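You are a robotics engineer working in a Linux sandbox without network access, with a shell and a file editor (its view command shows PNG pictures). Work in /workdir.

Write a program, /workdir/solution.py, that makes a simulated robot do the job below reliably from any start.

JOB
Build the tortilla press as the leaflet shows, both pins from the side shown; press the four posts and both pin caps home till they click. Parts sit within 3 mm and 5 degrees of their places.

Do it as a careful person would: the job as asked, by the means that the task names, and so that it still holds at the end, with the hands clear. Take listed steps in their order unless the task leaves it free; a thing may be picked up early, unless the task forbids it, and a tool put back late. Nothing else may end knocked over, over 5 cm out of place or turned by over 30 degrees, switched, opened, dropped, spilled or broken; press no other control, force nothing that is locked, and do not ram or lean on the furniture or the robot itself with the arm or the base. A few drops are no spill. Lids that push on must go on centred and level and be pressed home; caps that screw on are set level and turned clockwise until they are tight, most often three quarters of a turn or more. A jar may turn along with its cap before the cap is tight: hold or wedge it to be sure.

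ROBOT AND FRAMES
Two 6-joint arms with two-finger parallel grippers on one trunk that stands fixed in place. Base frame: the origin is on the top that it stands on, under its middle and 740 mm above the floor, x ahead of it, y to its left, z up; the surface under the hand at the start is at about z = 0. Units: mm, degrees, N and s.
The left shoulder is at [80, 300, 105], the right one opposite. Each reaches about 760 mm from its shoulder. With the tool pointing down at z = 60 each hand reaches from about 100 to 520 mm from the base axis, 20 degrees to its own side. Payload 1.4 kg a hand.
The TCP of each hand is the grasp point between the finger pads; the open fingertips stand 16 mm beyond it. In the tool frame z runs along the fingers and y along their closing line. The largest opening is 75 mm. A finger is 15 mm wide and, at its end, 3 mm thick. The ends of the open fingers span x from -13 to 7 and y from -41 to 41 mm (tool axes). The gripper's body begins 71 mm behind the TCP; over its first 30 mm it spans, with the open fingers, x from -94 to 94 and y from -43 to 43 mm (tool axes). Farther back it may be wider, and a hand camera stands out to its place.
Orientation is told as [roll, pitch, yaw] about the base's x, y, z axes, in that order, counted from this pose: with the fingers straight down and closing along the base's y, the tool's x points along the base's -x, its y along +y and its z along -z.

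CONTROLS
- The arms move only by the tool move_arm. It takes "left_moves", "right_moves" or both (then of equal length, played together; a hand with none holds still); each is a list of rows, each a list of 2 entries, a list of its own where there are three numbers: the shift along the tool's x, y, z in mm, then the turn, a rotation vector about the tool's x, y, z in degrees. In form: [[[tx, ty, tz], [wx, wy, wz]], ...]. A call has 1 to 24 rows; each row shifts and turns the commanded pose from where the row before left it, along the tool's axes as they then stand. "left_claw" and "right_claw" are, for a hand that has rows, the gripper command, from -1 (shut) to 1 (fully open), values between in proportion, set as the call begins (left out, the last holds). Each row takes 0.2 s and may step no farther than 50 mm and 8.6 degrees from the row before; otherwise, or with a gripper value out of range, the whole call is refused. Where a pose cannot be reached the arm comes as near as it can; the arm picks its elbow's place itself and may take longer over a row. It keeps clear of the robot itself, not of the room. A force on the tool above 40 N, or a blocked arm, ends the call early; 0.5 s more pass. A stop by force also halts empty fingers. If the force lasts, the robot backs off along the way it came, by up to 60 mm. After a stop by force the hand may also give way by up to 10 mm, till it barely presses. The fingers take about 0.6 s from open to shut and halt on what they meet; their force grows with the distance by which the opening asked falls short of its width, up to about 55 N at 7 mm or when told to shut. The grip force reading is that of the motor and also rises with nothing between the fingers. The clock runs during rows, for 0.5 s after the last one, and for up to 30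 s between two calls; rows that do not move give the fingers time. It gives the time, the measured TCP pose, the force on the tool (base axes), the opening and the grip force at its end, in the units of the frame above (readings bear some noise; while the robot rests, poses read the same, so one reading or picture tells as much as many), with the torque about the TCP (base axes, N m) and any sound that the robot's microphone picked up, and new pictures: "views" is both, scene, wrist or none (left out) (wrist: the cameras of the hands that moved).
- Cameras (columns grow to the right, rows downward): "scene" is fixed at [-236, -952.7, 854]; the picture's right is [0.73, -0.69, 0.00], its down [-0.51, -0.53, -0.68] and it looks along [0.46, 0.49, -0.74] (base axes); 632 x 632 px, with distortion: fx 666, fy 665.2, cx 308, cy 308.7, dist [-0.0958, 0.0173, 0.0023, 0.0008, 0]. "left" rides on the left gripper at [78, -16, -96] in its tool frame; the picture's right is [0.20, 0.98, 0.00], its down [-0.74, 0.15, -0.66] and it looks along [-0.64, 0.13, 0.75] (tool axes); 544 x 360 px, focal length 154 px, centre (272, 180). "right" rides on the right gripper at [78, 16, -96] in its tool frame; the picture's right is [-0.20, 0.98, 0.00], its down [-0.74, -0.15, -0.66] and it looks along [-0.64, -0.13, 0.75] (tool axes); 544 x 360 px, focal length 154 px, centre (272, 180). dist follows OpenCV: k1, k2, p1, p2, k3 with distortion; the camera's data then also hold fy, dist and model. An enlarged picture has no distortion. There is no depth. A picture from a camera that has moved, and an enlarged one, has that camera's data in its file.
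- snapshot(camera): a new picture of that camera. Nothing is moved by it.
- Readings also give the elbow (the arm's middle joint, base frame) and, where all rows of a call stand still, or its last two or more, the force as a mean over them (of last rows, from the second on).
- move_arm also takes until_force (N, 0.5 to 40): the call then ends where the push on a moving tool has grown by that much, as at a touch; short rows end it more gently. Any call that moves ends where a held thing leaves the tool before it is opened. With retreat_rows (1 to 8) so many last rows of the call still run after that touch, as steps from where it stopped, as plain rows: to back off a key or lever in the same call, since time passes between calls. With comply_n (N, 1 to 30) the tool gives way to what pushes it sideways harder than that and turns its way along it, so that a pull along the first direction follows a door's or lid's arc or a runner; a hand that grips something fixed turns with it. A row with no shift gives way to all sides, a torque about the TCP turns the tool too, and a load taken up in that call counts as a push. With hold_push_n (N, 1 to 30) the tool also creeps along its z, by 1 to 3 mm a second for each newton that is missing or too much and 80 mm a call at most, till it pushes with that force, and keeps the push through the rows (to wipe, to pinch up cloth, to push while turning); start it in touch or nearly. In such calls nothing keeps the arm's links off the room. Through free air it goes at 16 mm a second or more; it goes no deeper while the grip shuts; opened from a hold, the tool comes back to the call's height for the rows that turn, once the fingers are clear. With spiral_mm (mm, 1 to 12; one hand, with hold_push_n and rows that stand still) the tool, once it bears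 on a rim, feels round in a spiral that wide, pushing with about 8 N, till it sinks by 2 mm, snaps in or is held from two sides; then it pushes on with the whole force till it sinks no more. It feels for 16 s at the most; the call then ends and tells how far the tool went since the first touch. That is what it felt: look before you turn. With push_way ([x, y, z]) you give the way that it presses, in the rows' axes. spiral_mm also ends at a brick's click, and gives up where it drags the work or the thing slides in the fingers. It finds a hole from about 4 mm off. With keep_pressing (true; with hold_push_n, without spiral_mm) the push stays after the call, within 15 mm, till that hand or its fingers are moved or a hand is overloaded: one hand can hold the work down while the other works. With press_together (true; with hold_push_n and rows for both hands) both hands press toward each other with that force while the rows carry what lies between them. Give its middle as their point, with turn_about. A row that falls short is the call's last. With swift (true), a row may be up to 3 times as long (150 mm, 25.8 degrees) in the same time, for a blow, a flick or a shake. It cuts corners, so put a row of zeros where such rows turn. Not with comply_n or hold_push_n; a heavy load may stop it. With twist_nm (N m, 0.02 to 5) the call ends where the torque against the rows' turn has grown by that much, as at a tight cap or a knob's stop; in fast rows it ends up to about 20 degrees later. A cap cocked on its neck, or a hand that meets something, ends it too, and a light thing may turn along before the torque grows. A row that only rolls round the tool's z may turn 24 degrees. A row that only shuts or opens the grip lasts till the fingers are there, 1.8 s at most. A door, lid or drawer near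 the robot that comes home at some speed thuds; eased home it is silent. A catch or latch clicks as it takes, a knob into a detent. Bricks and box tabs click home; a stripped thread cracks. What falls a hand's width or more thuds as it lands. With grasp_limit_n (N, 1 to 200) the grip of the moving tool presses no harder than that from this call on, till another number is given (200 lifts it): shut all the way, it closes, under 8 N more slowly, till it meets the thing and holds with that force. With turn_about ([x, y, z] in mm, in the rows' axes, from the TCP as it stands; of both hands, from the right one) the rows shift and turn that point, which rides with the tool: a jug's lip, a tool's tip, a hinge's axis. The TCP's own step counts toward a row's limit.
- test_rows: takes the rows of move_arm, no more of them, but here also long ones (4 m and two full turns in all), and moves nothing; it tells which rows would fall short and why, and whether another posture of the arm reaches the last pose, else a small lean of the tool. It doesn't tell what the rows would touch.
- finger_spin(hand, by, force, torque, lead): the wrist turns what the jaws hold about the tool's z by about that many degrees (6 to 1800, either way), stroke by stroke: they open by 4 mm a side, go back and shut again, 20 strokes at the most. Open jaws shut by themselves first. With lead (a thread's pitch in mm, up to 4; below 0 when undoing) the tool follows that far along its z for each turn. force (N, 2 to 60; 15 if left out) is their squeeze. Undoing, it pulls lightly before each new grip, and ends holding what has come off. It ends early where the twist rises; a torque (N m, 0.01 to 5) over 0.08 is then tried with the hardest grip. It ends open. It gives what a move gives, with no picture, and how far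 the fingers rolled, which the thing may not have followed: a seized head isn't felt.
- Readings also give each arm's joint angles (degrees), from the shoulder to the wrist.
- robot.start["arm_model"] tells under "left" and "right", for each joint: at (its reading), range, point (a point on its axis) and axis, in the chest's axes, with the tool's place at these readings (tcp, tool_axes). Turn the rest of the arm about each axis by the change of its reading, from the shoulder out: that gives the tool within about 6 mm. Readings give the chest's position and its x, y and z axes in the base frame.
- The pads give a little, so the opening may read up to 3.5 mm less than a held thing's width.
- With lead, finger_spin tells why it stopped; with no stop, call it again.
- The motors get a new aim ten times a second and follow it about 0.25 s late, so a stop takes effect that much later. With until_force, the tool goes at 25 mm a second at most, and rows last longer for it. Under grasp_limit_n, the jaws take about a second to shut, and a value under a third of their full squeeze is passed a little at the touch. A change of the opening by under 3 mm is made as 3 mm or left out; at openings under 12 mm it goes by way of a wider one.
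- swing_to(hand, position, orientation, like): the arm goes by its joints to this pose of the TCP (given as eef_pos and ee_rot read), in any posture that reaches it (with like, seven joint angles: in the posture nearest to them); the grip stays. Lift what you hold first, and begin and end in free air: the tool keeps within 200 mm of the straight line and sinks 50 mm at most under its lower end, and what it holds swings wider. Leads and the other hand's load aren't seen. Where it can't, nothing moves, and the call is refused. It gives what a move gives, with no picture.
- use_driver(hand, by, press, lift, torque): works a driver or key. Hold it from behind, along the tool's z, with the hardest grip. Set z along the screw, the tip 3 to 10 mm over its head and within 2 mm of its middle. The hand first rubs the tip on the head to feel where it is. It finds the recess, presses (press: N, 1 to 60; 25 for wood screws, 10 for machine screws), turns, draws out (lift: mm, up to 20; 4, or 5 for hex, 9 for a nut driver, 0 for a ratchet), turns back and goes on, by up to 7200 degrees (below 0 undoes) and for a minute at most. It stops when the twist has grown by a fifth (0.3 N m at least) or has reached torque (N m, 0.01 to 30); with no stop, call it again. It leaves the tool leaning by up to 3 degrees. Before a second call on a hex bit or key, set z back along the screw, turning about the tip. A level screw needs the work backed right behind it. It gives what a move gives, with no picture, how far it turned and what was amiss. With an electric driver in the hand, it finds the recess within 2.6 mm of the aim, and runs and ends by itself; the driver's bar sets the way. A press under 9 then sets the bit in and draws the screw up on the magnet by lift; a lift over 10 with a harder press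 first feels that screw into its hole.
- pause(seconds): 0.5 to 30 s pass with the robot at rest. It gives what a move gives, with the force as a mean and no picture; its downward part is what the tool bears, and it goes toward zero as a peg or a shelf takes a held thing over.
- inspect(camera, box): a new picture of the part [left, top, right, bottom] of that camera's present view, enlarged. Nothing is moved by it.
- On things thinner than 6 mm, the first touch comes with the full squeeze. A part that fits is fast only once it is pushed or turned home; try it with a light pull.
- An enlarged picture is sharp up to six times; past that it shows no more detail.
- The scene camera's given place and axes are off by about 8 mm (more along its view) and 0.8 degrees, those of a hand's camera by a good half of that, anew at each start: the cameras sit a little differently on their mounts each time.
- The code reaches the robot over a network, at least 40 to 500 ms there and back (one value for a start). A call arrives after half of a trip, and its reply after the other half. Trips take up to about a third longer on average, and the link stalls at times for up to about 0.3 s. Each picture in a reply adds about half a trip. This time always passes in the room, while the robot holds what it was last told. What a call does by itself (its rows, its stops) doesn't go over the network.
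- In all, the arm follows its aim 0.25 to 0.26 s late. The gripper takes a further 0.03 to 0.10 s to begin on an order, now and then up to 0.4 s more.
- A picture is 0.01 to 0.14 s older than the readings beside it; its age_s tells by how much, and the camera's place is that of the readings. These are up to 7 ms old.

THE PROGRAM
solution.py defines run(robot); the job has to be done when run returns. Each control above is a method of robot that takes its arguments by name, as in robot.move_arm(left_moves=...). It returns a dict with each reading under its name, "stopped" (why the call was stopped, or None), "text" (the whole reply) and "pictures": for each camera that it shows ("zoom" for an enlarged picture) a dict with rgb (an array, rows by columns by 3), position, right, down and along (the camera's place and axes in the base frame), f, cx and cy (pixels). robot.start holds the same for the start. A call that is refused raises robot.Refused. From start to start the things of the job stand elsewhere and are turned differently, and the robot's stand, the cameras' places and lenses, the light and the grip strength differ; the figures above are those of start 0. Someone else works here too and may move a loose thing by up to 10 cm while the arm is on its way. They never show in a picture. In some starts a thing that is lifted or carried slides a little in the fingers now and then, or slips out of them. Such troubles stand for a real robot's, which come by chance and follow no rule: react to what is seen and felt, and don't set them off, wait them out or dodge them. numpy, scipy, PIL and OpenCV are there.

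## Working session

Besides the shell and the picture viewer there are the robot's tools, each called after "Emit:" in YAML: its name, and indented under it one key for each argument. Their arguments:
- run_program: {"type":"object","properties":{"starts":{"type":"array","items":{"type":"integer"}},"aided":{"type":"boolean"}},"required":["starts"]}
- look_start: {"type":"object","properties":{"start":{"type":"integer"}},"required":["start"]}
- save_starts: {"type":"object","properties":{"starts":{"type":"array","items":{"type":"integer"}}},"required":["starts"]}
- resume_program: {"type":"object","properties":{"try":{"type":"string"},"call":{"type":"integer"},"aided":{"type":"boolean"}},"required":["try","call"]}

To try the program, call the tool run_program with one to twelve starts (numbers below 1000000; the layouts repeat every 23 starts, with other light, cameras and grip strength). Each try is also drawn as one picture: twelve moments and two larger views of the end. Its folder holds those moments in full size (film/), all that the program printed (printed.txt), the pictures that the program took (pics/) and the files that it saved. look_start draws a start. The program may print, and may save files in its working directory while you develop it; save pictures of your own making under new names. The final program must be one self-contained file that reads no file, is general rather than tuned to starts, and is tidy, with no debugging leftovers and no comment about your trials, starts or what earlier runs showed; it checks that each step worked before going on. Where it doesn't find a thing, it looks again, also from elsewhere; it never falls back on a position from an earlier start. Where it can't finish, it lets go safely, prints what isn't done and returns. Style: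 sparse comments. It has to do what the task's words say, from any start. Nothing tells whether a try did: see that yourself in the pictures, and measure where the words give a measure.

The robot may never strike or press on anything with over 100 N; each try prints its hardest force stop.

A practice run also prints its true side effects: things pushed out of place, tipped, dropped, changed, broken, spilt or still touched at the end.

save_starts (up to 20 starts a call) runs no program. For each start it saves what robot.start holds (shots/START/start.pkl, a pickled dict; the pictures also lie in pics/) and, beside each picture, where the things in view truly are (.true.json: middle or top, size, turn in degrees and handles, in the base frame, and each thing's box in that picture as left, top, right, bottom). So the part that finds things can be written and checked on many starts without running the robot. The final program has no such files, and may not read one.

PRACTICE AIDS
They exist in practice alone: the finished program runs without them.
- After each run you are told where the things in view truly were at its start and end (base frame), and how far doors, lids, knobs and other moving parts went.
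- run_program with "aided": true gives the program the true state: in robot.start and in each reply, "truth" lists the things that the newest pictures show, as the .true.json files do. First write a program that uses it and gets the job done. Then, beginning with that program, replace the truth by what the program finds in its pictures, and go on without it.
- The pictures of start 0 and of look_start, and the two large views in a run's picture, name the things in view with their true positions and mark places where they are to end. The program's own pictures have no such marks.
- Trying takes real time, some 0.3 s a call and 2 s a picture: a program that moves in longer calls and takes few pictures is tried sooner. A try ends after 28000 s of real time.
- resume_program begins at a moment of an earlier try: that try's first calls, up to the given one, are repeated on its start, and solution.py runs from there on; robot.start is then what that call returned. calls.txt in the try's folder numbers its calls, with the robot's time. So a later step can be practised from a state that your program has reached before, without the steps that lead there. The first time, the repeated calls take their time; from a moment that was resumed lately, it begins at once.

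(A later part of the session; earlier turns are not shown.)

```bash
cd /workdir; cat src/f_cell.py
```

```text
def table_grid(step):
    x, y = np.meshgrid(np.arange(-60, 760, step), np.arange(-860, 860, step))
    return np.column_stack([x.ravel(), y.ravel(), np.zeros(x.size)])


Match = namedtuple("Match", "merit agreed seen worst")


class Lost(Trouble):
    def __init__(self, thing):
        super().__init__(f"the {thing.name} is not seen where it was expected")
        self.thing = thing


class Part(Thing):
    """A thing that rests on the table or on its parent, with the doubt about its pose (room axes)."""
    STILL = np.array([1.5, 1.5, 0.2, 0.15, 0.15, 0.6])
    PUT = np.array([2.5, 2.5, 0.3, 0.5, 0.5, 3.0])

    def __init__(self, name, shape, T=None, parent=None):
        super().__init__(name, shape, T)
        self.parent, self.doubt, self.floor, self.built = parent, self.PUT, None, False

    def middle(self):
        C = self.shape.corners()
        return apply(self.T, (C.min(0) + C.max(0)) / 2)

    def corners(self):
        return apply(self.T, self.shape.corners())

    def level(self):
        if self.floor is not None:
            up = self.T[:3, np.abs(self.T[2, :3]).argmax()]
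            up, c = up * np.sign(up[2]), self.middle()
            if self.name == "pin":
                up = unit(Z - self.T[:3, 1] * (self.T[2, 1] + np.radians(PIN_SLOPE)))
            self.T = pose(rot(unit(np.cross(up, Z)) * np.degrees(np.arccos(min(up[2], 1)))), c) @ shift(*-c) @ self.T
        low = self.corners()[:, 2].min()
        if self.floor is not None or low < 3:
            self.T = shift(0, 0, (self.floor or 0) - low) @ self.T


class Cell:
    """The robot, what it knows of the table, and how it looks and gets about."""
    IN_HAND = np.array([2.0, 0.4, 2.0, 1.2, 3.0, 1.0])
    PAD = shift(-0.5, 0, 9)

    def __init__(self, robot):
        self.robot, self.things, self.clicks = robot, [], 0
        self.pictures = dict(robot.start["pictures"])
        self.arms = [Arm(self, side) for side in ("left", "right")]
        self.scene = Thing("scene camera", T=camera_pose(self.picture("scene")))
        stand = Shape().solid(beam(0 * Z, 85 * Z, 54)).solid(beam((0, 0, 60), (-180, 0, 720), 27))
        for arm in self.arms:
            foot = arm.chain.foot * (1, 1, 0)
            stand.solid(foot + corners_of((-35, -104, 30), (34, 104, 58)))
        self.stand = Thing("stand", stand, np.eye(4))
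        eye, along = self.scene.T[:3, 3], self.scene.T[:3, 2]
        grid, self.rests = table_grid(30), {}
        centre = eye - along * eye[2] / along[2]
        self.keep_in_sight(grid[(np.linalg.norm(grid - centre, axis=1) < 400) & (grid[:, 0] > 60)])

    def picture(self, camera):
        if camera not in self.pictures:
            self.pictures[camera] = self.robot.snapshot(camera=camera)["pictures"][camera]
        return self.pictures[camera]

    def named(self, name):
        return [t for t in self.things if t.name == name]

    def other(self, arm):
        return self.arms[self.arms[0] is arm]

    def move(self, **call):
        reply = self.robot.move_arm(**call)
        for arm in self.arms:
            arm.take_readings(reply)
        return self.listen(reply)

    def push(self, pushes, force):
        """Each hand holds its pose and pushes at its point along its direction; true if the robot does so."""
        ends = {arm: (arm.aim, arm.chain.tool(np.clip(arm.loaded(T, point, force * way), *Chain.ENDS)))
                for arm, (T, point, way) in pushes.items()}
        shares = eased(min(max(apart(*pair)[0] for pair in ends.values()) / 6, 20))
        reply = self.move(**{arm.side + "_moves": arm.rows_to([between(*pair, s) for s in shares])
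                             for arm, pair in ends.items()})
        last = re.search(r"out of reach.*?row (\d+)", reply["text"])
        for arm, pair in ends.items():
            if reply["stopped"]:
                arm.aim = arm.read
            elif last:
                arm.aim = between(*pair, np.append(0, shares)[int(last[1]) - 1:][:2].mean())
        return not (reply["stopped"] or last)

    def press(self, pushes):
        """Pushes harder and harder, then lets off; true if something clicked."""
        clicks = self.clicks
        for force in range(2, 51, 4):
            going = self.push(pushes, force)
            log('  press', force, *[(twist(inv(T) @ arm.hand.T).round(1), arm.force) for arm, (T, _, _) in pushes.items()])
            if not going or self.clicks > clicks:
                break
        self.push(pushes, 0)
        return self.clicks > clicks

    def listen(self, reply):
        self.clicks += any("heard" in line and ("snap" in line or "click" in line)
                           for line in reply["text"].lower().splitlines())
        return reply

    def carry(self, thing, T, but=()):
        """Gives a thing a new pose and takes along what lies on it."""
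        change, thing.T = T @ inv(thing.T), T
        for t in self.things:
            if t.parent is thing and t not in but:
                self.carry(t, change @ t.T, but)

    def screens(self, eye):
        for arm in self.arms:
            arm.dress()
        out = [(self.stand, 3)] + [(t, 0.7) for t in self.things]
        out += [(arm.hand, 0.9 if arm is eye else 3) for arm in self.arms]
        return out + [(arm.limbs, 3) for arm in self.arms if arm is not eye]

    def view(self, eye, picture):
        """eye is an arm, or None for the scene camera."""
        return View(picture, eye.hand if eye else self.scene, eye.mount if eye else np.eye(4), self.screens(eye))

    def enlarge(self, eye, box):
        reply = self.robot.inspect(camera=eye.side if eye else "scene", box=[int(v) for v in box])
        return self.listen(reply)["pictures"]["zoom"]

    def frame(self, eye, points, margin):
        """The box round some points in a camera's plain picture, that picture's size, and its pixels per mm."""
        p = self.picture(eye.side if eye else "scene")
        size = np.array(p["rgb"].shape[1::-1])
        C = apply(inv(eye.hand.T @ eye.mount if eye else self.scene.T), points)
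        depth = np.maximum(C[:, 2:], 30)
        xy = C[:, :2] / depth
        xy = xy * (1 + p.get("dist", [0])[0] * np.minimum((xy ** 2).sum(1, keepdims=True), 1))
        lo, hi = (np.clip(p["f"] * v + (p["cx"], p["cy"]), 0, size)
                  for v in ((xy - margin / depth).min(0), (xy + margin / depth).max(0)))
        return lo, hi, size, p["f"] / np.median(depth)

    def zoom(self, eye, points, margin=10):
        lo, hi, size, _ = self.frame(eye, points, margin)
        half = size / 2 * max(1 / 6, *((hi - lo) / size))
        middle = np.clip((lo + hi) / 2, half, size - half)
        return self.view(eye, self.enlarge(eye, [*(middle - half), *(middle + half)]))

    def mosaic(self, eye, points, detail):
        """One picture of some points, put together from enlarged ones, with about so many pixels per mm."""
        lo, hi, size, plain = self.frame(eye, points, 0)
        counts = np.ceil((hi - lo + 1) / size * np.clip(0.9 * detail / plain, 1, 6)).astype(int)
        half = size / 2 * np.clip(1.06 * ((hi - lo) / counts / size).max(), 1 / 6, 1)
        middles = [np.clip(lo + (hi - lo) * (np.array(at) + 0.5) / counts, half, size - half)
                   for at in np.ndindex(*counts)]
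        tiles = [self.enlarge(eye, [*(middle - half), *(middle + half)]) for middle in middles]
        f = np.median([t["f"] for t in tiles])
        spans = np.array([(np.array([(0, 0), size]) - (t["cx"], t["cy"])) * f / t["f"] for t in tiles])
        origin = spans[:, 0].min(0)
        rgb = np.zeros((*np.int32(spans[:, 1].max(0) - origin)[::-1], 3), np.uint8)
        for t, span in zip(tiles, spans):
            scale = f / t["f"]
            warp = np.column_stack([scale * np.eye(2), span[0] - origin + (scale - 1) / 2])
            cv2.warpAffine(np.ascontiguousarray(t["rgb"]), warp, rgb.shape[1::-1], rgb, cv2.INTER_LINEAR,
                           cv2.BORDER_TRANSPARENT)
        return self.view(eye, dict(rgb=rgb, f=f, cx=-origin[0], cy=-origin[1]))

    def witness(self, eye, thing, focus, margin):
        """A further view with its camera fitted to the thing, or None if it shows too little of that."""
        view = self.zoom(eye, focus, margin)
        camera = view.carrier = Thing(T=view.carrier.T)
        spreads = [(shift(*thing.middle()), np.hypot(thing.doubt, (4, 4, 3, 0.4, 0.4, 0.7)))]
        spreads += [(eye.hand.T, eye.spread())] if eye else []
        camera.T = thing.T @ inv(search([view], thing, spreads)) @ camera.T
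        share, count = fit([(view, thing)], [camera], [Tie(None, camera, *spreads[0])])[0]
        return view if share > 0.65 and share * count > 40 else None

    def observe(self, arm, resting, focus, margin=10, witness=None, play=IN_HAND):
        """Refines the poses of a hand, of resting things (tied to the first) and, given play, of what it holds."""
        views = [self.zoom(arm, focus, margin + 2 * np.linalg.norm(arm.spread()[:3]))] + [witness] * bool(witness)
        for thing in resting:
            thing.level()
        hidden = [t for t in resting if all(len(view.samples(t)[0]) < 16 for view in views)]
        if hidden == resting and arm.held:
            return
        resting = [t for t in resting[:-1] if t not in hidden] + resting[-1:]
        everything = self.things + [view.carrier for view in views]
        before, results = [t.T for t in everything], []
        for times in (1, 2.5, 5):
            results.append((self.match(arm, views, resting, times, play), [(t.T, t.covariance) for t in everything]))
            for t, T in zip(everything, before):
                t.T = T
            if results[-1][0].agreed > 0.76:
                break
        match, state = max(results, key=lambda r: r[0].merit)
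        if match.seen < 0.5:
            raise Lost(match.worst)
        for t, (T, covariance) in zip(everything, state):
            t.T, t.covariance = T, covariance
        arm.learn()
        for thing in resting:
            thing.doubt = np.minimum(thing.doubt, Part.STILL if thing.floor is not None else 1.5)

    def match(self, arm, views, resting, times, play):
        """Fits all poses with so many times the usual doubt; what strays far has to fit the better for it."""
        root, held, cameras = resting[0], [arm.held] * bool(arm.held and play.any()), [view.carrier for view in views]
        spreads = {t: (shift(*t.middle()), t.doubt * (times, times, 1, 1, 1, times)) for t in resting}
        ties = [Tie(None, root, *spreads[root]), Tie(None, arm.hand, arm.hand.T, arm.spread())]
        ties += [Tie(root, camera, spreads[root][0], (3, 3, 3, 0.5, 0.5, 0.5)) for camera in cameras[1:]]
        loose, in_hand = [Tie(root, t, *spreads[t]) for t in resting[1:]], times * play
        if held:
            loose.append(Tie(arm.hand, Thing(T=arm.hand.T @ arm.first_grip), arm.hand.T @ self.PAD, in_hand))
            loose[-1].b = arm.held
        T = search(views[:1], root, [spreads[root], (arm.hand.T, arm.spread() * (0.8 + 0.4 * times))])
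        arm.set_hand(root.T @ inv(T) @ arm.hand.T)
        was = root.T
        fit([(view, root) for view in views], [root] + cameras, ties)
        root.T, now = was, root.T
        self.carry(root, now)
        arm.set_hand(arm.hand.T)
        for thing in resting[1:]:
            self.carry(thing, search(views, thing, [(shift(*thing.middle()), spreads[thing][1])], 600))
        if held:
            arm.held.T = search([v.foreground or v for v in views], arm.held, [(arm.hand.T @ self.PAD, in_hand)], 900)
        things, was = resting + held, [t.T for t in resting]
        sights = [(thing in held and view.foreground or view, thing) for view in views for thing in things]
        quality = fit(sights, things + cameras, ties + loose, 4.0)
        for thing, T in zip(resting, was):
            thing.T, now = T, thing.T
            self.carry(thing, now, resting)
        if not held:
            arm.set_hand(arm.hand.T)
        shares, counts = np.reshape(quality, (len(views), len(things), 2)).T
        seen = (shares * np.minimum(1, shares * counts / 15)).max(1)
        seen = np.minimum(seen, [lengthwise(views, t, t.name == "lever") + 0.08 for t in things])
        agreed = np.minimum(np.average(shares, 1, np.minimum(counts, 50) + 1e-6), seen)
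        strain = sum(((times * tie.strain()) ** 2).sum() for tie in ties[:1] + loose)
        return Match(agreed.sum() - min(0.008 * strain, 0.25), agreed.min(), seen.min(), things[seen.argmin()])

    def gaps(self, centres, radii, ignore=()):
        """How far each ball is from the table and the things on it."""
        out = centres[:, 2] - radii
        for thing in self.things + [self.stand]:
            if thing not in ignore:
                P = apply(inv(thing.T), centres)
                for solid in thing.shape.solids:
                    if (((P - solid.centre) ** 2).sum(1) < (solid.radius + radii + 30) ** 2).any():
                        out = np.minimum(out, solid.distance(P) - radii)
        return out

    def drop(self, part, way=-Z):
        """How far a part can go before it touches something."""
        P = apply(part.T, part.shape.edges[::10, :3])
        return next((d for d in range(0, 400, 2) if self.gaps(P + d * way, np.zeros(len(P)), [part]).min() < 0), 0)

    def room(self, arm, T, gap, ignore=(), q=None):
        """The clearance of each ball of the arm as a multiple of what it should have."""
        q = arm.rough_joints(T) if q is None else q
        centres, radii = arm.balls(T, gap, q)
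        needed = np.minimum(1.3 + 0.07 * np.linalg.norm(centres - apply(T, self.PAD[:3, 3]), axis=1), 16)
        needed[:24] = 2.0
        gaps, (shoulder, elbow) = self.gaps(centres, radii, ignore), arm.bones(q)[:2]
        P, axis = centres[:-Arm.LIMB_BALLS] - shoulder, unit(elbow - shoulder)
        own = np.linalg.norm(P - np.outer(np.maximum(P @ axis, 0), axis), axis=1) - radii[:len(P)] - 40
        gaps[:len(P)] = np.minimum(gaps[:len(P)], own)
        return gaps / needed

    @staticmethod
    def spacing(a, b):
        return (np.linalg.norm(a[0][:, None] - b[0], axis=2) - a[1][:, None] - b[1]).min()

    def freedom(self, arm, q, gap):
        T, other = arm.true_pose(q, arm.errors), self.other(arm)
        free = self.room(arm, T, gap, [arm.held], q)
        free[:24] /= 5
        free = [free.min()]
        mine, theirs = arm.balls(T, gap, q), other.balls(other.hand.T, other.gap, other.q)
        if arm.held:
            P = np.vstack([arm.held.shape.edges[::14, :3], arm.held.shape.corners()])
            load = apply(T @ arm.grip, P), np.zeros(len(P))
            free.append(self.gaps(*load, [arm.held]).min() / 12)
            mine = np.vstack([mine[0], load[0]]), np.concatenate([mine[1], load[1]])
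        return min(*free, self.spacing(mine, theirs) / 30)

    def raised(self, arm, q, up, back):
        T = arm.chain.tool(q)
        out = (T[:3, 3] - arm.chain.foot) * (1, 1, 0)
        inward = unit(out) * min(back, max(np.linalg.norm(out) - 230, 0))
        return np.clip(arm.chain.joints(shift(*(up * Z - inward)) @ T), Chain.LOW + (1, 1, 12, 1, 1, 1), Chain.HIGH - 1)

    def route(self, arm, goal, gap):
        """A way by the joints that keeps clear of everything known, or None."""
        ends = [self.freedom(arm, q, gap) for q in (arm.q, goal)]
        best = (0.55, None)
        for up, back in ((0, 0), (30, 0), (65, 15), (60, 110), (110, 60), (120, 200), (190, 130), (200, 300)):
            path = [arm.q] + [self.raised(arm, q, up, back) for q in (arm.q, goal) if up] + [goal]
            Q = np.vstack([np.linspace(a, b, 2 + int(np.abs((b - a) * (1, 1, 1, 0.5, 0.5, 0.4)).max() / 2.5))[1:]
                           for a, b in zip(path, path[1:])])
            least = 9
            for q in Q[:-1]:
                wanted = min(1.5, *(max(0.8 * e, 0.05) + np.abs(q - p).max() / 25 for e, p in zip(ends, (arm.q, goal))))
                least = min(least, (self.freedom(arm, q, gap) - min(0, *ends)) / wanted)
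                if least < best[0]:
                    break
            if least > best[0] and "would meet" not in arm.objection(Q):
                best = least, path
            if best[0] >= 1:
                break
        return best[1]

    def rise(self, arm):
        """Lifts an empty hand till its fingers could shut on nothing."""
        height = max(range(0, 71, 10),
                     key=lambda h: min(self.freedom(arm, arm.rough_joints(backed(arm.hand.T, h)), 0), 1))
        if height:
            arm.lift(height)

    def travel(self, arm, goal, gap=None):
        """Goes to a pose or to joint angles."""
        goal = arm.joints_for(goal) if goal.ndim == 2 else goal
        if arm.chain.slack(goal) < -3:
            raise Trouble(f"the {arm.side} hand cannot reach its aim")
        if gap is not None and gap < arm.gap - 2:
            self.rise(arm)
        widest = max(arm.gap, gap or 0)
        path = self.route(arm, goal, widest)
        if path is None:
            raise Trouble(f"the {arm.side} hand finds no free way")
        if arm.follow(path, gap)["stopped"] or apart(arm.read, arm.chain.tool(goal))[0] > 25:
            raise Trouble(f"the {arm.side} hand was stopped on its way")

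    def parked(self, arm):
        return np.abs(self.rests[arm] - arm.q).max() < 5

    def park(self, arm):
        """Sends an arm to wait; the other one goes first if it bars the way."""
        if not self.parked(arm):
            try:
                self.travel(arm, self.rests[arm])
            except Trouble:
                for mover in (self.other(arm), arm):
                    self.travel(mover, self.rests[mover])

    def keep_in_sight(self, points):
        """Chooses for each arm a place to wait where it hides few of the points from the scene camera."""
        eye = self.scene.T[:3, 3]
        rays = (points - eye) / np.linalg.norm(points - eye, axis=1, keepdims=True)

        def cost(arm, q):
            centres, radii = arm.balls(arm.chain.tool(q), 75, q)
            hidden = ((centres - eye) ** 2).sum(1) - (rays @ (centres - eye).T) ** 2 < (radii + 10) ** 2
            return hidden.any(1).mean() + abs(q[0]) / 1500 + q[1] / 800

        for arm in self.arms:
            choices = [np.array([swing * arm.sign, *bends, 0, 0.0])
                       for swing in range(55, 131, 15) for bends in ((-18, 105, 70), (0, 88, 69))]
            self.rests[arm] = min(choices, key=lambda q: cost(arm, q))

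    def overlook(self, target, distance, ways=(-Z,), arms=None, showing=None):
        """Has a hand's camera look at a point in about one of the ways; it may have to show a thing's points."""
        sight = pose(rot(-Y * 14))
        leaning = [unit(way + lean * side) for way in ways for lean in (0.02, 0.3, 0.6, 1.0) for side in spokes(way, 8)]
        poses = np.array([pose(np.column_stack([x, np.cross(z, x), z]), target - far * distance * z) @ inv(sight)
                          for far in (1, 0.8) for z in leaning for x in spokes(z, 12)])
        choices = []
        for arm in arms or self.arms:
            q = arm.rough_joints(poses @ shift(*-arm.mount[:3, 3]))
            slack, probe = arm.chain.slack(q), self.view(arm, self.picture(arm.side))
            probe.screens = [(t, margin) for t, margin in probe.screens if t is not arm.hand]
            facing = (poses[:, :3, :3] @ sight[:3, 2] @ np.transpose(ways)).max(1)
            cost = 6 * (1 - facing) + np.abs(q - arm.q).max(1) / 400
            cost += np.maximum(15 - slack, 0) / 30 + 1 - np.linalg.norm(poses[:, :3, 3] - target, axis=1) / distance
            choices += [(c, arm, joints, probe) for c, joints in zip(cost[slack > 3], q[slack > 3])]
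        for _, arm, q, probe in sorted(choices, key=lambda c: c[0])[:150 * len(ways)]:
            probe.carrier = Thing(T=arm.true_pose(q, arm.errors))
            if probe.carrier.T[2, 3] > 125 and (not showing or probe.shows(*showing).mean() > 0.85):
                if self.freedom(arm, q, arm.gap) > 2 and self.route(arm, q, arm.gap):
                    self.travel(arm, q)
                    return arm
        return None

    def find_fingers(self, arm):
        """Finds where the hand's camera truly sits from the outline of the fingers."""
        camera, sights = Thing(T=np.eye(4)), []
        for gap, half in ((75, 84), (24, 57)):
            if abs(arm.gap - gap) > 3:
                arm.set_gap(gap)
            p = self.picture(arm.side)
            box = [p["cx"] - half, p["cy"] - half / 1.5, p["cx"] + half, p["cy"] + half / 1.5]
            fingers = gripper_shape(arm.gap)
            fingers.solids = []
            sights.append((View(self.enlarge(arm, box), camera, arm.mount), Thing("fingers", fingers, np.eye(4))))
        spread = (arm.mount, np.array([4.5, 4.5, 8, 0.4, 0.4, 0.4]))
        tie, results = Tie(None, camera, *spread), []
        for view, fingers in sights:
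            camera.T = np.eye(4)
            camera.T = inv(search([view], fingers, [spread], 3000))
            results.append((min(share for share, _ in fit(sights, [camera], [tie], 8.0)), camera.T))
        share, T = max(results, key=lambda r: r[0])
        if share > 0.7:
            arm.mount = T @ arm.mount
        return share > 0.7
```

```bash
cd /workdir; cat src/e_arm.py; sed -n 645,660p src/i_job.py; cat src/j_run.py
```

```text
class Trouble(Exception):
    """A step went wrong and may be tried again."""


class Arm:
    """Moves a hand in true poses; a filter learns from the pictures how these differ from the readings."""
    LASTING = [1.5, 1.5, 1.5, 2.5, 2.5, 2.5, 10, 10, 3, 0.25, 0.3, 0.7, 0.8]
    PASSING = np.array([0.3, 0.25, 0.3, 0.4, 0.4, 0.4])
    PLAY = np.array([0.12, 0.03, 0.04, 0.1, 0.1, 0.1])
    STIFFNESS = np.array([6, 6, 6, 0.26, 0.24, 0.24])
    LIMB_BALLS = 15

    def __init__(self, cell, side):
        start = cell.robot.start
        self.cell, self.side, self.sign = cell, side, 1 if side == "left" else -1
        self.chain = Chain(start["arm_model"][side], np.array(start["chest position"]))
        self.errors = np.zeros(19)
        self.doubt = np.diag(np.concatenate([self.LASTING, self.PASSING]) ** 2)
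        self.hand, self.limbs = Thing(side + " hand"), Thing(side + " arm", T=np.eye(4))
        self.held = self.grip = self.first_grip = self.width = self.q = self.gap = None
        self.take_readings(start)
        self.aim = self.read
        self.mount = inv(self.read) @ camera_pose(cell.picture(side))
        self.camera_y = -16 * self.sign

    def take_readings(self, reply):
        R = Rotation.from_euler("xyz", reply[self.side + "_ee_rot"], degrees=True).as_matrix() @ DOWN
        self.read = pose(R, reply[self.side + "_eef_pos"])
        self.force = np.array(reply[self.side + "_force"])
        q, gap = self.chain.joints(self.read), reply[self.side + "_finger_gap"]
        travel = 0 if self.q is None else np.linalg.norm(q - self.q)
        if travel > 0.25:
            keep = np.concatenate([np.ones(13), np.exp(-travel / 120 - (self.PLAY / self.PASSING) ** 2 / 2)])
            self.errors *= keep
            self.doubt *= np.outer(keep, keep)
            self.doubt[13:, 13:] += np.diag((1 - keep[13:] ** 2) * self.PASSING ** 2)
        if self.gap is None or abs(gap - self.gap) > 0.15:
            self.gap, self.hand.shape = gap, gripper_shape(max(gap, 0))
        self.q = q
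        self.set_hand(self.true_pose(q, self.errors))

    def set_hand(self, T):
        self.hand.T = T
        if self.held:
            self.held.T = T @ self.grip

    def joint_errors(self, q, errors):
        """Fixed offsets, passing ones, and the sag under the arm's weight."""
        moments = np.sin(np.radians(np.cumsum(q[1:4]) - [0, self.chain.bend, 0])) * [2.6, 2.5, 1.3]
        lever = np.cumsum(moments[::-1])[::-1]
        sideways = np.sin(np.radians(q[4])) * np.cos(np.radians(q[1:4].sum()))
        sag = errors[9:13] * [lever[0] - 3, lever[1] - 2, lever[2], sideways]
        return errors[:6] + errors[13:] + np.concatenate([[0], sag, [0]])

    def true_pose(self, q, errors):
        return shift(*errors[6:9]) @ self.chain.tool(q + self.joint_errors(q, errors))

    def joints_for(self, T):
        true = self.chain.joints(shift(*-self.errors[6:9]) @ T)
        return true - self.joint_errors(true - self.errors[:6], self.errors)

    def rough_joints(self, T):
        return self.chain.joints(shift(*-self.errors[6:9]) @ T) - self.errors[:6]

    def sensitivity(self):
        back = inv(self.true_pose(self.q, self.errors))
        return np.column_stack([10 * twist(back @ self.true_pose(self.q, self.errors + 0.1 * d)) for d in np.eye(19)])

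    def spread(self):
        J = self.sensitivity()
        return np.linalg.cholesky(J @ self.doubt @ J.T + 1e-4 * np.eye(6))

    def loosen(self, times):
        self.doubt[13:, 13:] += np.diag((times * self.PASSING) ** 2)

    def learn(self):
        """Takes in the hand's pose as just fitted."""
        J, seen = self.sensitivity(), self.hand.T
        if self.held:
            self.grip = inv(seen) @ self.held.T
            distance, angle = apart(inv(self.grip) @ Cell.PAD, inv(self.first_grip) @ Cell.PAD)
            if distance > 3.5 or angle > 4:
                self.first_grip = self.grip
        S = J @ self.doubt @ J.T + 1e-4 * np.eye(6)
        K = self.doubt @ J.T @ np.linalg.inv(S)
        for _ in range(2):
            self.errors = self.errors + K @ twist(inv(self.true_pose(self.q, self.errors)) @ seen)
        self.doubt = self.doubt - K @ (S - self.hand.covariance) @ K.T
        self.loosen(0.1)
        self.set_hand(self.true_pose(self.q, self.errors))

    def bones(self, q):
        """Shoulder, elbow, the knee of the forearm, wrist, and the wrist's last motor."""
        q = q + self.errors[:6]
        b, swing = self.chain.bones(q) + self.errors[6:9], rot(Z * q[0])
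        fore, last = ((swing @ rot(Y * q[1:k].sum()))[:, 0] for k in (3, 4))
        return b[0], b[1], b[1] - 55 * fore, b[2], b[3] - 45 * last

    def balls(self, T, gap, q):
        """Gripper and limbs as balls in the room."""
        own, (shoulder, elbow, knee, wrist, motor) = gripper_balls(int(round(gap)), self.camera_y), self.bones(q)
        limbs = np.linspace(shoulder, elbow, 8)[1:], np.linspace(knee, wrist, 7), motor
        centres = np.vstack([apply(T, own[:, :3]), *limbs])
        return centres, np.concatenate([own[:, 3], [42] * 6, [55, 52, 50], [45] * 5, [40]])

    def dress(self):
        shoulder, elbow, knee, wrist, motor = self.bones(self.q)
        s = self.limbs.shape = Shape().solid(beam(shoulder * (1, 1, 0), shoulder + 30 * Z, 54))
        for a, b, radius in ((shoulder, elbow, 46), (elbow, knee, 50), (knee, wrist, 46), (wrist, motor, 44)):
            s.solid(beam(a - 36 * unit(b - a), b + 36 * unit(b - a), radius))
        s.solid(apply(self.hand.T, beam((-20, 0, -108), (98, self.camera_y * 1.2, -96), 16)))

    def rows_to(self, aims):
        rows = []
        for T in aims:
            step = twist(inv(self.aim) @ T)
            rows.append([step[:3].tolist(), step[3:].tolist()])
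            self.aim = T
        return rows

    def objection(self, path):
        """What the robot says to a way through these joint angles; nothing moves."""
        aim, rows = self.aim, self.rows_to([self.chain.tool(q) for q in path[::-1 - (len(path) - 1) // 24][::-1]])
        self.aim = aim
        return self.cell.robot.test_rows(**{self.side + "_moves": rows})["text"]

    def can_hold(self, T):
        """The other arm counts only once it is parked."""
        text = self.objection([self.joints_for(T)])
        return "no clear posture" not in text or "other arm" in text and not self.cell.parked(self.cell.other(self))

    def send(self, aims, gap=None, touching=False, **options):
        """Runs through poses given as they are read."""
        if gap is not None:
            options[self.side + "_claw"] = float(np.clip(gap / 37.5 - 1, -1, 1))
        for i in range(0, len(aims), 24):
            reply = self.cell.move(**{self.side + "_moves": self.rows_to(aims[i:i + 24])}, **options)
            if reply["stopped"] or "out of reach" in reply["text"]:
                break
        self.keep_track(reply, touching)
        return reply

    def keep_track(self, reply, touching):
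        """The commanded pose is not told; in free air the readings scatter about it."""
        distance, angle = apart(self.aim, self.read)
        if reply["stopped"] or "out of reach" in reply["text"] or not touching and (distance > 3.5 or angle > 1.5):
            self.aim = self.read
        elif not touching:
            self.aim = between(self.aim, self.read, 0.2)

    def aim_for(self, T):
        q = self.joints_for(T)
        if self.chain.slack(q) < -3:
            raise Trouble(f"the {self.side} hand cannot reach its aim")
        return self.chain.tool(q)

    def loaded(self, T, point, force):
        """The angles to ask of the soft joints to hold a pose while a point of the hand pushes with a force."""
        q, point = self.joints_for(T), apply(inv(T), point)
        shifts = np.array([apply(self.chain.tool(q + d) - self.chain.tool(q - d), point) for d in np.eye(6)])
        return q + shifts / np.radians(2000) @ force / self.STIFFNESS

    def lines(self, poses, pace):
        return self.steps(map(self.aim_for, poses), pace)

    def steps(self, ends, pace):
        aims = [self.aim]
        for end in ends:
            start, (distance, angle) = aims[-1], apart(aims[-1], end)
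            aims += [between(start, end, s) for s in eased(max(distance / pace, angle / 6))]
        return aims[1:]

    def glide(self, T, pace=16, **options):
        return self.send(self.lines([T], pace), **options)

    def lift(self, height):
        q = np.clip(self.joints_for(backed(self.hand.T, height)), *Chain.ENDS)
        self.send(self.steps([self.chain.tool(q)], 14))

    def trace(self, poses, pace):
        return self.send(self.lines(poses, pace), touching=True)

    def arrive(self, T, back):
        """Always comes in from the same side, so that the lag of the joints repeats and is made up for."""
        around = 4 * unit(np.cross(Z, T[:3, 3] - self.chain.foot))
        if self.send(self.lines([shift(*(back + around)) @ T, shift(*0.3 * back) @ T, T], 12))["stopped"]:
            raise Trouble(f"the {self.side} hand was stopped")
        self.aim = self.read

    def settle(self, T, pace=16, within=2.5):
        for _ in range(3):
            if self.glide(T, pace)["stopped"]:
                raise Trouble(f"the {self.side} hand was stopped")
            if apart(self.hand.T, T)[0] < within:
                return
        if apart(self.hand.T, T)[0] > 5:
            raise Trouble(f"the {self.side} hand does not get to its aim")

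    def wiggle(self, end, sides, rows=18, period=6):
        """Goes to a pose given as it is read, circling by two sideways offsets that fade at the end."""
        k = np.arange(1, rows + 1)
        size, turn = np.minimum(1, np.minimum(k / 2, (rows - k) / 3)), 2 * np.pi * k / period
        offsets = np.outer(size * np.sin(turn), sides[0]) + np.outer(size * np.cos(turn), sides[1])
        return self.send([shift(*d) @ between(self.aim, end, s) for d, s in zip(offsets, k / rows)], touching=True)

    def follow(self, path, gap=None):
        path = [self.chain.joints(self.aim), *path[1:]]
        dense = np.vstack([np.linspace(a, b, 2 + int(np.abs(b - a).max() / 2)) for a, b in zip(path, path[1:])])
        poses = [self.chain.tool(q) for q in dense]
        pace = 32 if self.held else 44
        effort = [max(*np.divide(apart(A, B), (pace, 7.8)), np.abs(b - a).max() / 12)
                  for A, B, a, b in zip(poses, poses[1:], dense, dense[1:])]
        length = np.concatenate([[0], np.cumsum(np.add(effort, 1e-6))])
        at = length[-1] * eased(length[-1])
        Q = np.column_stack([np.interp(at, length, j) for j in dense.T])
        return self.send([self.chain.tool(q) for q in Q], gap)

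    def set_gap(self, gap):
        """A stop by force halts the fingers too, so the order is then given again."""
        for _ in range(4):
            if not self.send([self.aim] * 2, gap, touching=True)["stopped"]:
                return


def backed(tool, height):
    """The tool's pose moved as straight up as it can be without its fingers closing in on what is between them."""
    return shift(*height * unit(Z - tool[:3, 1] * np.clip(tool[2, 1], -0.8, 0.8))) @ tool


def eased(length):
    """Fractions of a way that is so many full steps long, starting and ending gently."""
    n = 1
    while True:
        k = np.arange(n)
        steps = np.minimum(1, np.minimum(0.5 * (k + 1), 0.3 * (n - k)))
        if steps.sum() >= length:
            return np.cumsum(steps) / steps.sum()
        n += 1
                self.aimed = None
                return True
            except Exception as error:
                print(f"Trouble: {error}.")
                trouble, patience = error, patience - (6 if isinstance(error, Missing) else 1)
        return False


def run(robot):
    builder = Builder(Cell(robot))
    steps = builder.steps()
    while steps and builder.attempt(*steps[0][1:]):
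        steps.pop(0)
    builder.attempt(builder.withdraw, recovering=False)
    print("Not done: " + ", ".join(step[0] for step in steps) + "." if steps else "The press is built.")
```

```bash
cd /workdir; ls runs | tail -14; ls runs/056_start196 | head -40; grep -n "cap\|press\|Trouble\|span" runs/056_start196/log.txt | sed -n 1,200p | cut -c1-230 | tail -90
```

```text
054_start180
055_start180
056_start190
056_start191
056_start192
056_start193
056_start194
056_start195
056_start196
056_start197
056_start198
056_start199
056_start200
056_start201
calls.txt
cp_0046_fit_post.pkl
cp_0085_fit_post.pkl
cp_0124_fit_post.pkl
cp_0167_fit_post.pkl
cp_0193_fit_post.pkl
cp_0253_lay.pkl
cp_0285_fit_pin.pkl
cp_0322_fit_cap.pkl
cp_0423_review.pkl
cp_0434_lay.pkl
cp_0468_fit_pin.pkl
cp_0517_fit_cap.pkl
cp_0638_review.pkl
cp_0648_lay.pkl
film
film.png
log.txt
obs
pics
printed.txt
solution.py
21:[19]   sight cap 1.19 0.89 1 [ 432. -632.   17.]
22:[19]   sight cap 1.19 1.00 1 [ 434. -693.   18.]
23:[19] examined (1797, 1652) 267s [('base', 346, -334), ('lid', 227, -109), ('rack', 259, -499), ('board', 380, -670), ('crate', 353, 263), ('leaflet', 582, -371), ('lever', 494, -1), ('tall post', 122, -607), ('tall post', 135, 
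72:[79]   press 2 (array([-1. ,  0.6, -0.4,  0.2, -0.2, -0.3]), array([ 0.9, -0.5,  0.7]))
74:[80]   press 6 (array([-1.1,  0.6,  1.1,  0. , -0.4, -0.5]), array([-1. , -0.2,  4.1]))
76:[81]   press 10 (array([-1.2,  0.5,  1.8, -0.2, -0.5, -0.5]), array([ 4.5,  0.8, 11.4]))
78:[82]   press 14 (array([-1.6,  0.5,  3.2, -0.3, -0.7, -0.5]), array([0.3, 1.8, 9.1]))
111:[118]   press 2 (array([-1.1,  0.3, -0. ,  0.2, -0.1, -0.3]), array([5.5, 0.3, 7.3]))
113:[119]   press 6 (array([-0.8,  0.4,  0.4,  0.2, -0.3, -0.2]), array([3.8, 1. , 7.6]))
115:[120]   press 10 (array([-1.5,  0.4,  1.5,  0.3, -0.3, -0.3]), array([ 3.1,  0.3, 12.7]))
117:[121]   press 14 (array([-1.3,  0.6,  2.4,  0.2, -0.3, -0.3]), array([ 4.2,  0.8, 15.8]))
150:[161]   press 2 (array([-0.5, -0.2, -0.3,  0. ,  0.1,  0.1]), array([1.4, 1.9, 5.6]))
152:[162]   press 6 (array([-0.4, -0.2, -0.1,  0. ,  0.1,  0.1]), array([0.7, 1.9, 7.9]))
154:[163]   press 10 (array([-0.4, -0.3,  0.2,  0. ,  0.1,  0.1]), array([-1. ,  1.3, 11.7]))
156:[164]   press 14 (array([ 0. , -0.5,  1.3, -0.1,  0.2,  0.2]), array([-1.6,  2.1, 12.3]))
220:[247]   press 2 (array([-0.3, -0.6, -0.3, -0.2, -0.1,  0.1]), array([0.7, 0.5, 5. ]))
222:[248]   press 6 (array([-0.3, -0.1, -0.1, -0.2, -0.1, -0. ]), array([ 2.2, -0.4, 10.8]))
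224:[249]   press 10 (array([ 0.3, -0.3,  0.1, -0.2, -0.2, -0. ]), array([ 1.4,  0. , 13.6]))
226:[250]   press 14 (array([-0.2, -0.2,  1.4, -0.4,  0. , -0.1]), array([ 0.6,  0.6, 13.3]))
295:[322] checkpoint fit_cap
296:[322] plan cap 12.0 0.7s | l w18/29 tilt -57>-57 to [ 440. -281.   63.]
298:[322] plan cap 18.5 0.7s | r w18/29 tilt -30>0 to [ 266. -191.   23.] | l w18/29 tilt -45>-60 to [ 439. -279.   64.]
301:[328] obs r ['1.86 0.89 0.89 cap'] board: [ 2.2  1.  -0.4  0.1 -0.1  0.2] cap: [ 2.3  1.1 -0.3  0.  -0.1  0.1]
306:[334] obs r ['0.97 0.97 0.97 board'] board: [ 1.   0.2  0.4 -0.1 -0.   0. ] cap: [ 0.  0.  0. -0. -0. -0.]
308:[337] obs r ['1.67 0.70 0.70 cap', '1.67 0.71 0.71 cap', '1.71 0.76 0.76 cap'] base: [-0.  -0.1  0.   0.  -0.  -0. ] cap: [ 0.1  0.1  1.3  0.8 -0.   0.1]
310:[339] obs r ['1.80 0.84 0.84 cap'] base: [-0.2 -0.5  0.  -0.   0.   0. ] cap: [ 0.4 -0.2 -0.5 -0.8 -0.1 -0.2]
314:[342] plan cap 11.1 0.1s | l w18/29 tilt -45>-60 to [ 439. -279.   64.]
317:[347] obs l ['1.62 0.80 0.80 base'] base: [ 2.4 -0.4  3.3 -0.1 -0.1  0.3] cap: [-0.4 -2.7  3.  -0.1 -0.   0.4]
319:[350] obs l ['1.58 0.79 0.79 base'] base: [ 0.2 -0.2 -0.6  0.1  0.1 -0. ] cap: [-0.  -1.  -0.2  0.1  0.  -0.1]
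326:[360] obs lw ['1.66 0.80 0.87 cap'] base: [ 0.4  0.2 -1.7  0.3  0.5  0.4] cap: [-0.   1.8  0.5  1.   0.  -0.1]
327:[360]   cap [-0.7 31.5 40.5] [ 0.2 -0.1  1.3] [ 0.2 -1.1  0.9] [ 345.68 -332.45]
335:[372] obs l ['1.53 0.64 0.64 cap', '1.54 0.68 0.68 cap', '1.47 0.66 0.66 cap'] base: [-3.3  0.2 -0.1 -0.   0.1 -0.2] cap: [ 0.2 -0.5  0.2 -1.7 -0.1  0.2]
336:[372]   cap [ 3.5 15.7  3.2] [-4.2  6.8 -0.3] [-1.7  0.3 -1.6] [ 343.58 -333.74]
338:[375] obs l ['1.59 0.71 0.71 cap', '1.60 0.75 0.75 cap', '1.59 0.73 0.73 cap'] base: [-0.2  0.5  0.2 -0.   0.  -0.2] cap: [ 0.1 -0.4 -1.1  7.4 -0.1  0.5]
339:[375]   cap [ 2.1 15.2 -0.6] [-3.   6.4  0.3] [-0.3  0.1 -0.7] [ 343.46 -333.21]
341:[378] obs l ['1.58 0.75 0.75 cap', '1.58 0.73 0.73 cap', '1.54 0.76 0.76 cap'] base: [ 0.3 -0.2  0.4 -0.1  0.2 -0. ] cap: [ 0.   0.  -0.1  0.6 -0.   0.1]
342:[378]   cap [-0.5 16.5 -1.2] [-3.4  7.4  0.5] [-0.5 -0.4 -1.3] [ 343.63 -333.23]
346:[380]   press 2 (array([ 1.1, -0.2,  0.3,  0. ,  0.2, -0.1]), array([ 3. , -4.4,  1.4])) (array([-0.2,  1.1,  1.1, -0.7, -0.2, -0.2]), array([ 3.9, -3.4,  0.5]))
349:[381]   press 6 (array([-0.4, -0.1,  1.1,  0. , -0. , -0.1]), array([-3.5,  8.3, -0.1])) (array([-0.2,  2.4,  0.6, -1. , -0.2, -0.2]), array([-0.2, -3.1, -1. ]))
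352:[382]   press 10 (array([-2.6, -0.3,  1. ,  0. , -0.3, -0.1]), array([ 1.5,  7.2, -1. ])) (array([ 0.2,  3.4,  1.1, -1.4, -0.2, -0.2]), array([ 3.4, -7.9,  0.3]))
355:[383]   press 14 (array([-3.8, -0.2,  2.1, -0.5, -0.7, -0.1]), array([4.1, 3.4, 0.4])) (array([ 1.1,  4.3,  0.8, -1.7,  0.1, -0.2]), array([-1.9, -8.1, -1.6]))
358:[384]   press 18 (array([-4.9, -0. ,  2. , -0.3, -0.8, -0. ]), array([-1.7, 17. , -1.8])) (array([ 1.5,  5.6,  1.4, -1.9,  0.2, -0.1]), array([ -1.2, -12.4,  -0.8]))
361:[385]   press 22 (array([-7.2, -0.3,  1.8, -0. , -1.2, -0.1]), array([6.3, 8.3, 2. ])) (array([ 1.6,  6.9,  1.1, -2.2,  0.3, -0.1]), array([ -3.6, -17. ,  -1.5]))
364:[386]   press 26 (array([-8.2, -0.4,  2.3,  0. , -1.6,  0. ]), array([ 3.5, 12.9, -0.5])) (array([ 2. ,  7.7,  1.7, -2.3,  0.3, -0.1]), array([ -3. , -19. ,  -1.6]))
367:[387]   press 30 (array([-9.9, -0.9,  2.4,  0.1, -1.8,  0.1]), array([-0.3, 22.4,  0.6])) (array([ 2. ,  9. ,  1.9, -2.6,  0.2, -0.3]), array([  5.1, -23.1,   0. ]))
370:[388]   press 34 (array([-11.2,  -1.1,   2.4,   0.1,  -2. ,   0.1]), array([ 1.6, 25.9, -0.5])) (array([ 2.1,  9.7,  2. , -2.8,  0.2, -0.4]), array([  3.8, -25.7,   0.3]))
373:[389]   press 38 (array([-1.3, -0.3, -0. , -0.6,  1.1,  0.1]), array([ 1.9, -2. , -0.4])) (array([-1.5, -1.7,  2.5,  0.6, -0.1, -2. ]), array([-0.9,  0.1,  0.6]))
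378:[394] obs l ['1.39 0.64 0.64 cap', '1.38 0.65 0.65 cap', '1.30 0.62 0.62 cap'] base: [-4.6  7.1  0.3 -0.1  0.1  2.8] cap: [-0.  -0.1  0.3  0.2  0.   0. ]
379:[394]   cap [ 1.8  0.6 -0.2] [-5.3  9.2  0. ] [ 0.3 -0.8 -0.9] [ 340.48 -326.07]
381:[397] obs lw ['1.28 0.54 0.65 cap', '1.36 0.75 0.75 cap', '1.36 0.75 0.75 cap'] base: [-0.3  9.4  0.2 -0.   0.1  3.1] cap: [-0.1  2.   0.   0.8 -0.   0.7]
382:[397]   cap [ 2.   1.9 -0.1] [-5.3  9.1  0.4] [ 0.2 -0.7 -1.2] [ 339.39 -316.95]
384:[400] obs lw ['1.17 0.47 0.53 cap', '1.32 0.71 0.71 cap', '1.30 0.70 0.70 cap'] base: [-1.6  8.3  0.1 -0.   0.1  2.8] cap: [ 0.1 -1.6  0.  -0.4  0.  -0.7]
385:[400]   cap [ 1.7  1.2 -0.5] [-4.2  7.5  0.1] [ 1.  -0.4  0.4] [ 336.56 -309.84]
387:[403] obs lw ['1.21 0.50 0.56 cap', '1.41 0.77 0.78 cap'] base: [ 0.5  8.4 -0.2  0.   0.1  2.9] cap: [-0.1 -0.5  0.   0.3  0.  -0.1]
388:[403]   cap [ 1.6  1.  -0.4] [-3.7  8.4  1.5] [ 0.3 -0.3 -0.2] [ 334.96 -302.65]
390:[406] obs lw ['1.69 0.81 0.88 cap'] base: [ 0.6  0.6 -0.  -0.   0.   0.4] cap: [-0.1  0.2  0.3 -2.8  0.1 -0.3]
391:[406]   cap [-0.7 11.2  6.7] [-3.1  4.5  0.4] [ 0.   0.4 -0.3] [ 334.91 -302.33]
393:[409] obs lw ['1.69 0.80 0.88 cap'] base: [ 0.2  0.2  0.5 -0.   0.1 -0.1] cap: [ 0.1  0.  -0.1  0.5 -0.1  0.2]
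394:[409]   cap [-0.8 14.9 -0. ] [0.6 0.4 0.8] [ 0.9  0.  -0.1] [ 334.96 -302.04]
398:[411]   press 2 (array([ 2.2, -0.7, -1.4,  0.1,  1. , -0. ]), array([-1.5,  2.3,  3.6])) (array([ 1.9,  9. , -2.8, -2.5,  0.4,  1.5]), array([ 3.6, -4.8,  0.8]))
401:[412]   press 6 (array([ 1.6, -0.4, -1.3,  0. ,  0.9, -0.1]), array([-3.5,  5.7,  4.4])) (array([ 2. , 10.1, -2.7, -2.8,  0.4,  1.2]), array([ 3.7, -7.1,  0.9]))
404:[413]   press 10 (array([ 1. , -0.5, -0.9, -0.1,  0.6, -0.2]), array([-3.7,  7.9,  3.8])) (array([ 3.4, 11.4, -3. , -3. ,  0.5,  1.2]), array([-0.3, -9.5, -2.3]))
407:[414]   press 14 (array([-0.5, -0.2, -1.1, -0. ,  0.4, -0. ]), array([-5.1, 12.3,  1.9])) (array([ 3.9, 12.4, -2.7, -3.2,  0.8,  1. ]), array([ -2.6, -11.9,  -2.1]))
410:[415]   press 18 (array([-1.5, -0.4, -1. , -0. ,  0.4, -0.1]), array([-8.6, 21.2,  1.2])) (array([ 4.2, 13.7, -2.7, -3.5,  0.7,  0.8]), array([ -0.5, -14.2,  -2.9]))
413:[416]   press 22 (array([-2.4, -0.3, -0.7, -0.1,  0.1, -0.1]), array([-6.2, 22.6,  2.2])) (array([ 4. , 14.7, -2.7, -3.8,  0.8,  0.6]), array([  3.4, -20.4,  -1.7]))
416:[417]   press 26 (array([-3.7, -0.1, -1. , -0.2, -0.1, -0.2]), array([-4.6, 20.1,  1.9])) (array([ 4.4, 15.2, -2.4, -4. ,  0.8,  0.3]), array([  1.7, -19.7,  -3. ]))
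419:[418]   press 30 (array([-5. ,  0.3, -0.8, -0.2, -0.4, -0.2]), array([-6.7, 25.1,  0.6])) (array([ 4.3, 16.9, -2.6, -4.4,  1. ,  0.4]), array([  1. , -23.1,  -3.5]))
423:[420]   span 20.254508218200655
509:[517] checkpoint fit_cap
510:[519] plan cap 9.4 0.5s | l w18/29 tilt -45>-45 to [ 224. -268.   89.]
524:[564] plan cap 18.1 6.4s | r w18/29 tilt -30>0 to [ 308. -160.   23.] | l w18/29 tilt -40>-42 to [ 222. -268.   91.]
528:[570] obs r ['1.84 0.88 0.88 cap'] board: [-0.4  0.  -1.   0.1  0.1  0.2] cap: [-0.3  0.  -1.2  0.   0.2 -0. ]
535:[578] obs r ['0.97 0.97 0.97 board'] board: [ 0.3 -0.6  0.8 -0.1 -0.1  0.1] cap: [ 0.  0. -0. -0.  0. -0.]
538:[582] obs r ['1.70 0.77 0.77 cap'] base: [-0.2  0.9 -0.2  0.  -0.  -0.3] cap: [ 0.5 -0.1  0.8  0.  -0.1 -0. ]
540:[584] obs r ['1.84 0.88 0.88 cap'] base: [ 0.2  0.4 -0.   0.  -0.   0.2] cap: [ 0.1  0.  -0.1  0.1 -0.  -0.1]
553:[596] plan cap 9.7 1.6s | l w18/29 tilt -40>-41 to [ 223. -268.   91.]
557:[602] obs l ['1.60 0.80 0.80 cap'] base: [ 0.1 -0.5  0.8 -0.1  0.1 -0.1] cap: [ 0.1 -1.8  0.7  0.2  0.1  0.3]
563:[611] obs lw ['1.65 0.79 0.88 cap'] base: [-1.4 -3.2  4.6 -0.6 -0.  -0.1] cap: [ 0.  -1.4  1.6  1.2 -0.1  0.3]
564:[611]   cap [ 4.6 28.2 32.8] [ 1.5 -7.9  2.1] [-0.1 -0.5  0.6] [ 336.98 -296.48]
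572:[623] obs lw ['1.64 0.78 0.85 cap'] base: [-0.   0.8 -0.9  0.1 -0.3 -0.3] cap: [-0.2  0.   0.1 -0.4  0.1 -0.4]
573:[623]   cap [ 1.1 13.8  4.4] [-1.3  5.6 -1.6] [ 1.5 -2.3  1.1] [ 337.25 -296.91]
575:[626] obs lw ['1.67 0.80 0.87 cap'] base: [-0.7 -0.1  0.5 -0.  -0.1  0. ] cap: [-0.  -0.1  0.1 -0.1  0.  -0.2]
576:[626]   cap [-0.2 15.3 -0.3] [-1.1  7.3 -1.5] [ 0.5 -2.8  1.6] [ 336.81 -296.89]
580:[628]   press 2 (array([ 0.4,  0.1, -0.6,  0.2,  0.3,  0.1]), array([-1.9,  9.7, -1.6])) (array([-1.1, -0.1,  0.1, -0.1, -0.1, -0.3]), array([ 1.8, -3.3,  1.5]))
583:[629]   press 6 (array([-0.5,  0.4,  0.1,  0.1,  0.2,  0. ]), array([-2. , 12. , -2.6])) (array([ 0. ,  1.1,  0.3, -0.7, -0.2,  0.1]), array([ 0.2, -1.6, -0.6]))
586:[630]   press 10 (array([-1.7, -0.2,  0.2,  0.1, -0.4, -0. ]), array([-1.7,  9.7, -1. ])) (array([ 0.2,  1.7,  0.5, -0.7, -0.2,  0. ]), array([ 3.5, -8.9,  1.4]))
589:[631]   press 14 (array([-2.3, -0.1,  0.2,  0.2, -0.4, -0. ]), array([-4.8, 19. , -2. ])) (array([ 0.1,  2.7,  0.6, -0.8, -0.3, -0.2]), array([  5. , -13.3,   1.8]))
592:[632]   press 18 (array([-3.2, -0.2,  0.3,  0. , -0.4, -0.1]), array([-1.9,  7.3,  4.7])) (array([ 0.3,  3.3,  0.8, -1.1, -0.3, -0.1]), array([  3.7, -17.1,   2.1]))
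595:[633]   press 22 (array([-4.3, -0.1,  0.4,  0. , -1. , -0.1]), array([-5.4, 18.4,  0.9])) (array([ 0.3,  4.4,  0.7, -1.4, -0.2, -0.1]), array([  4.8, -17.4,   0.8]))
599:[635]   span 26.365623617891814
```

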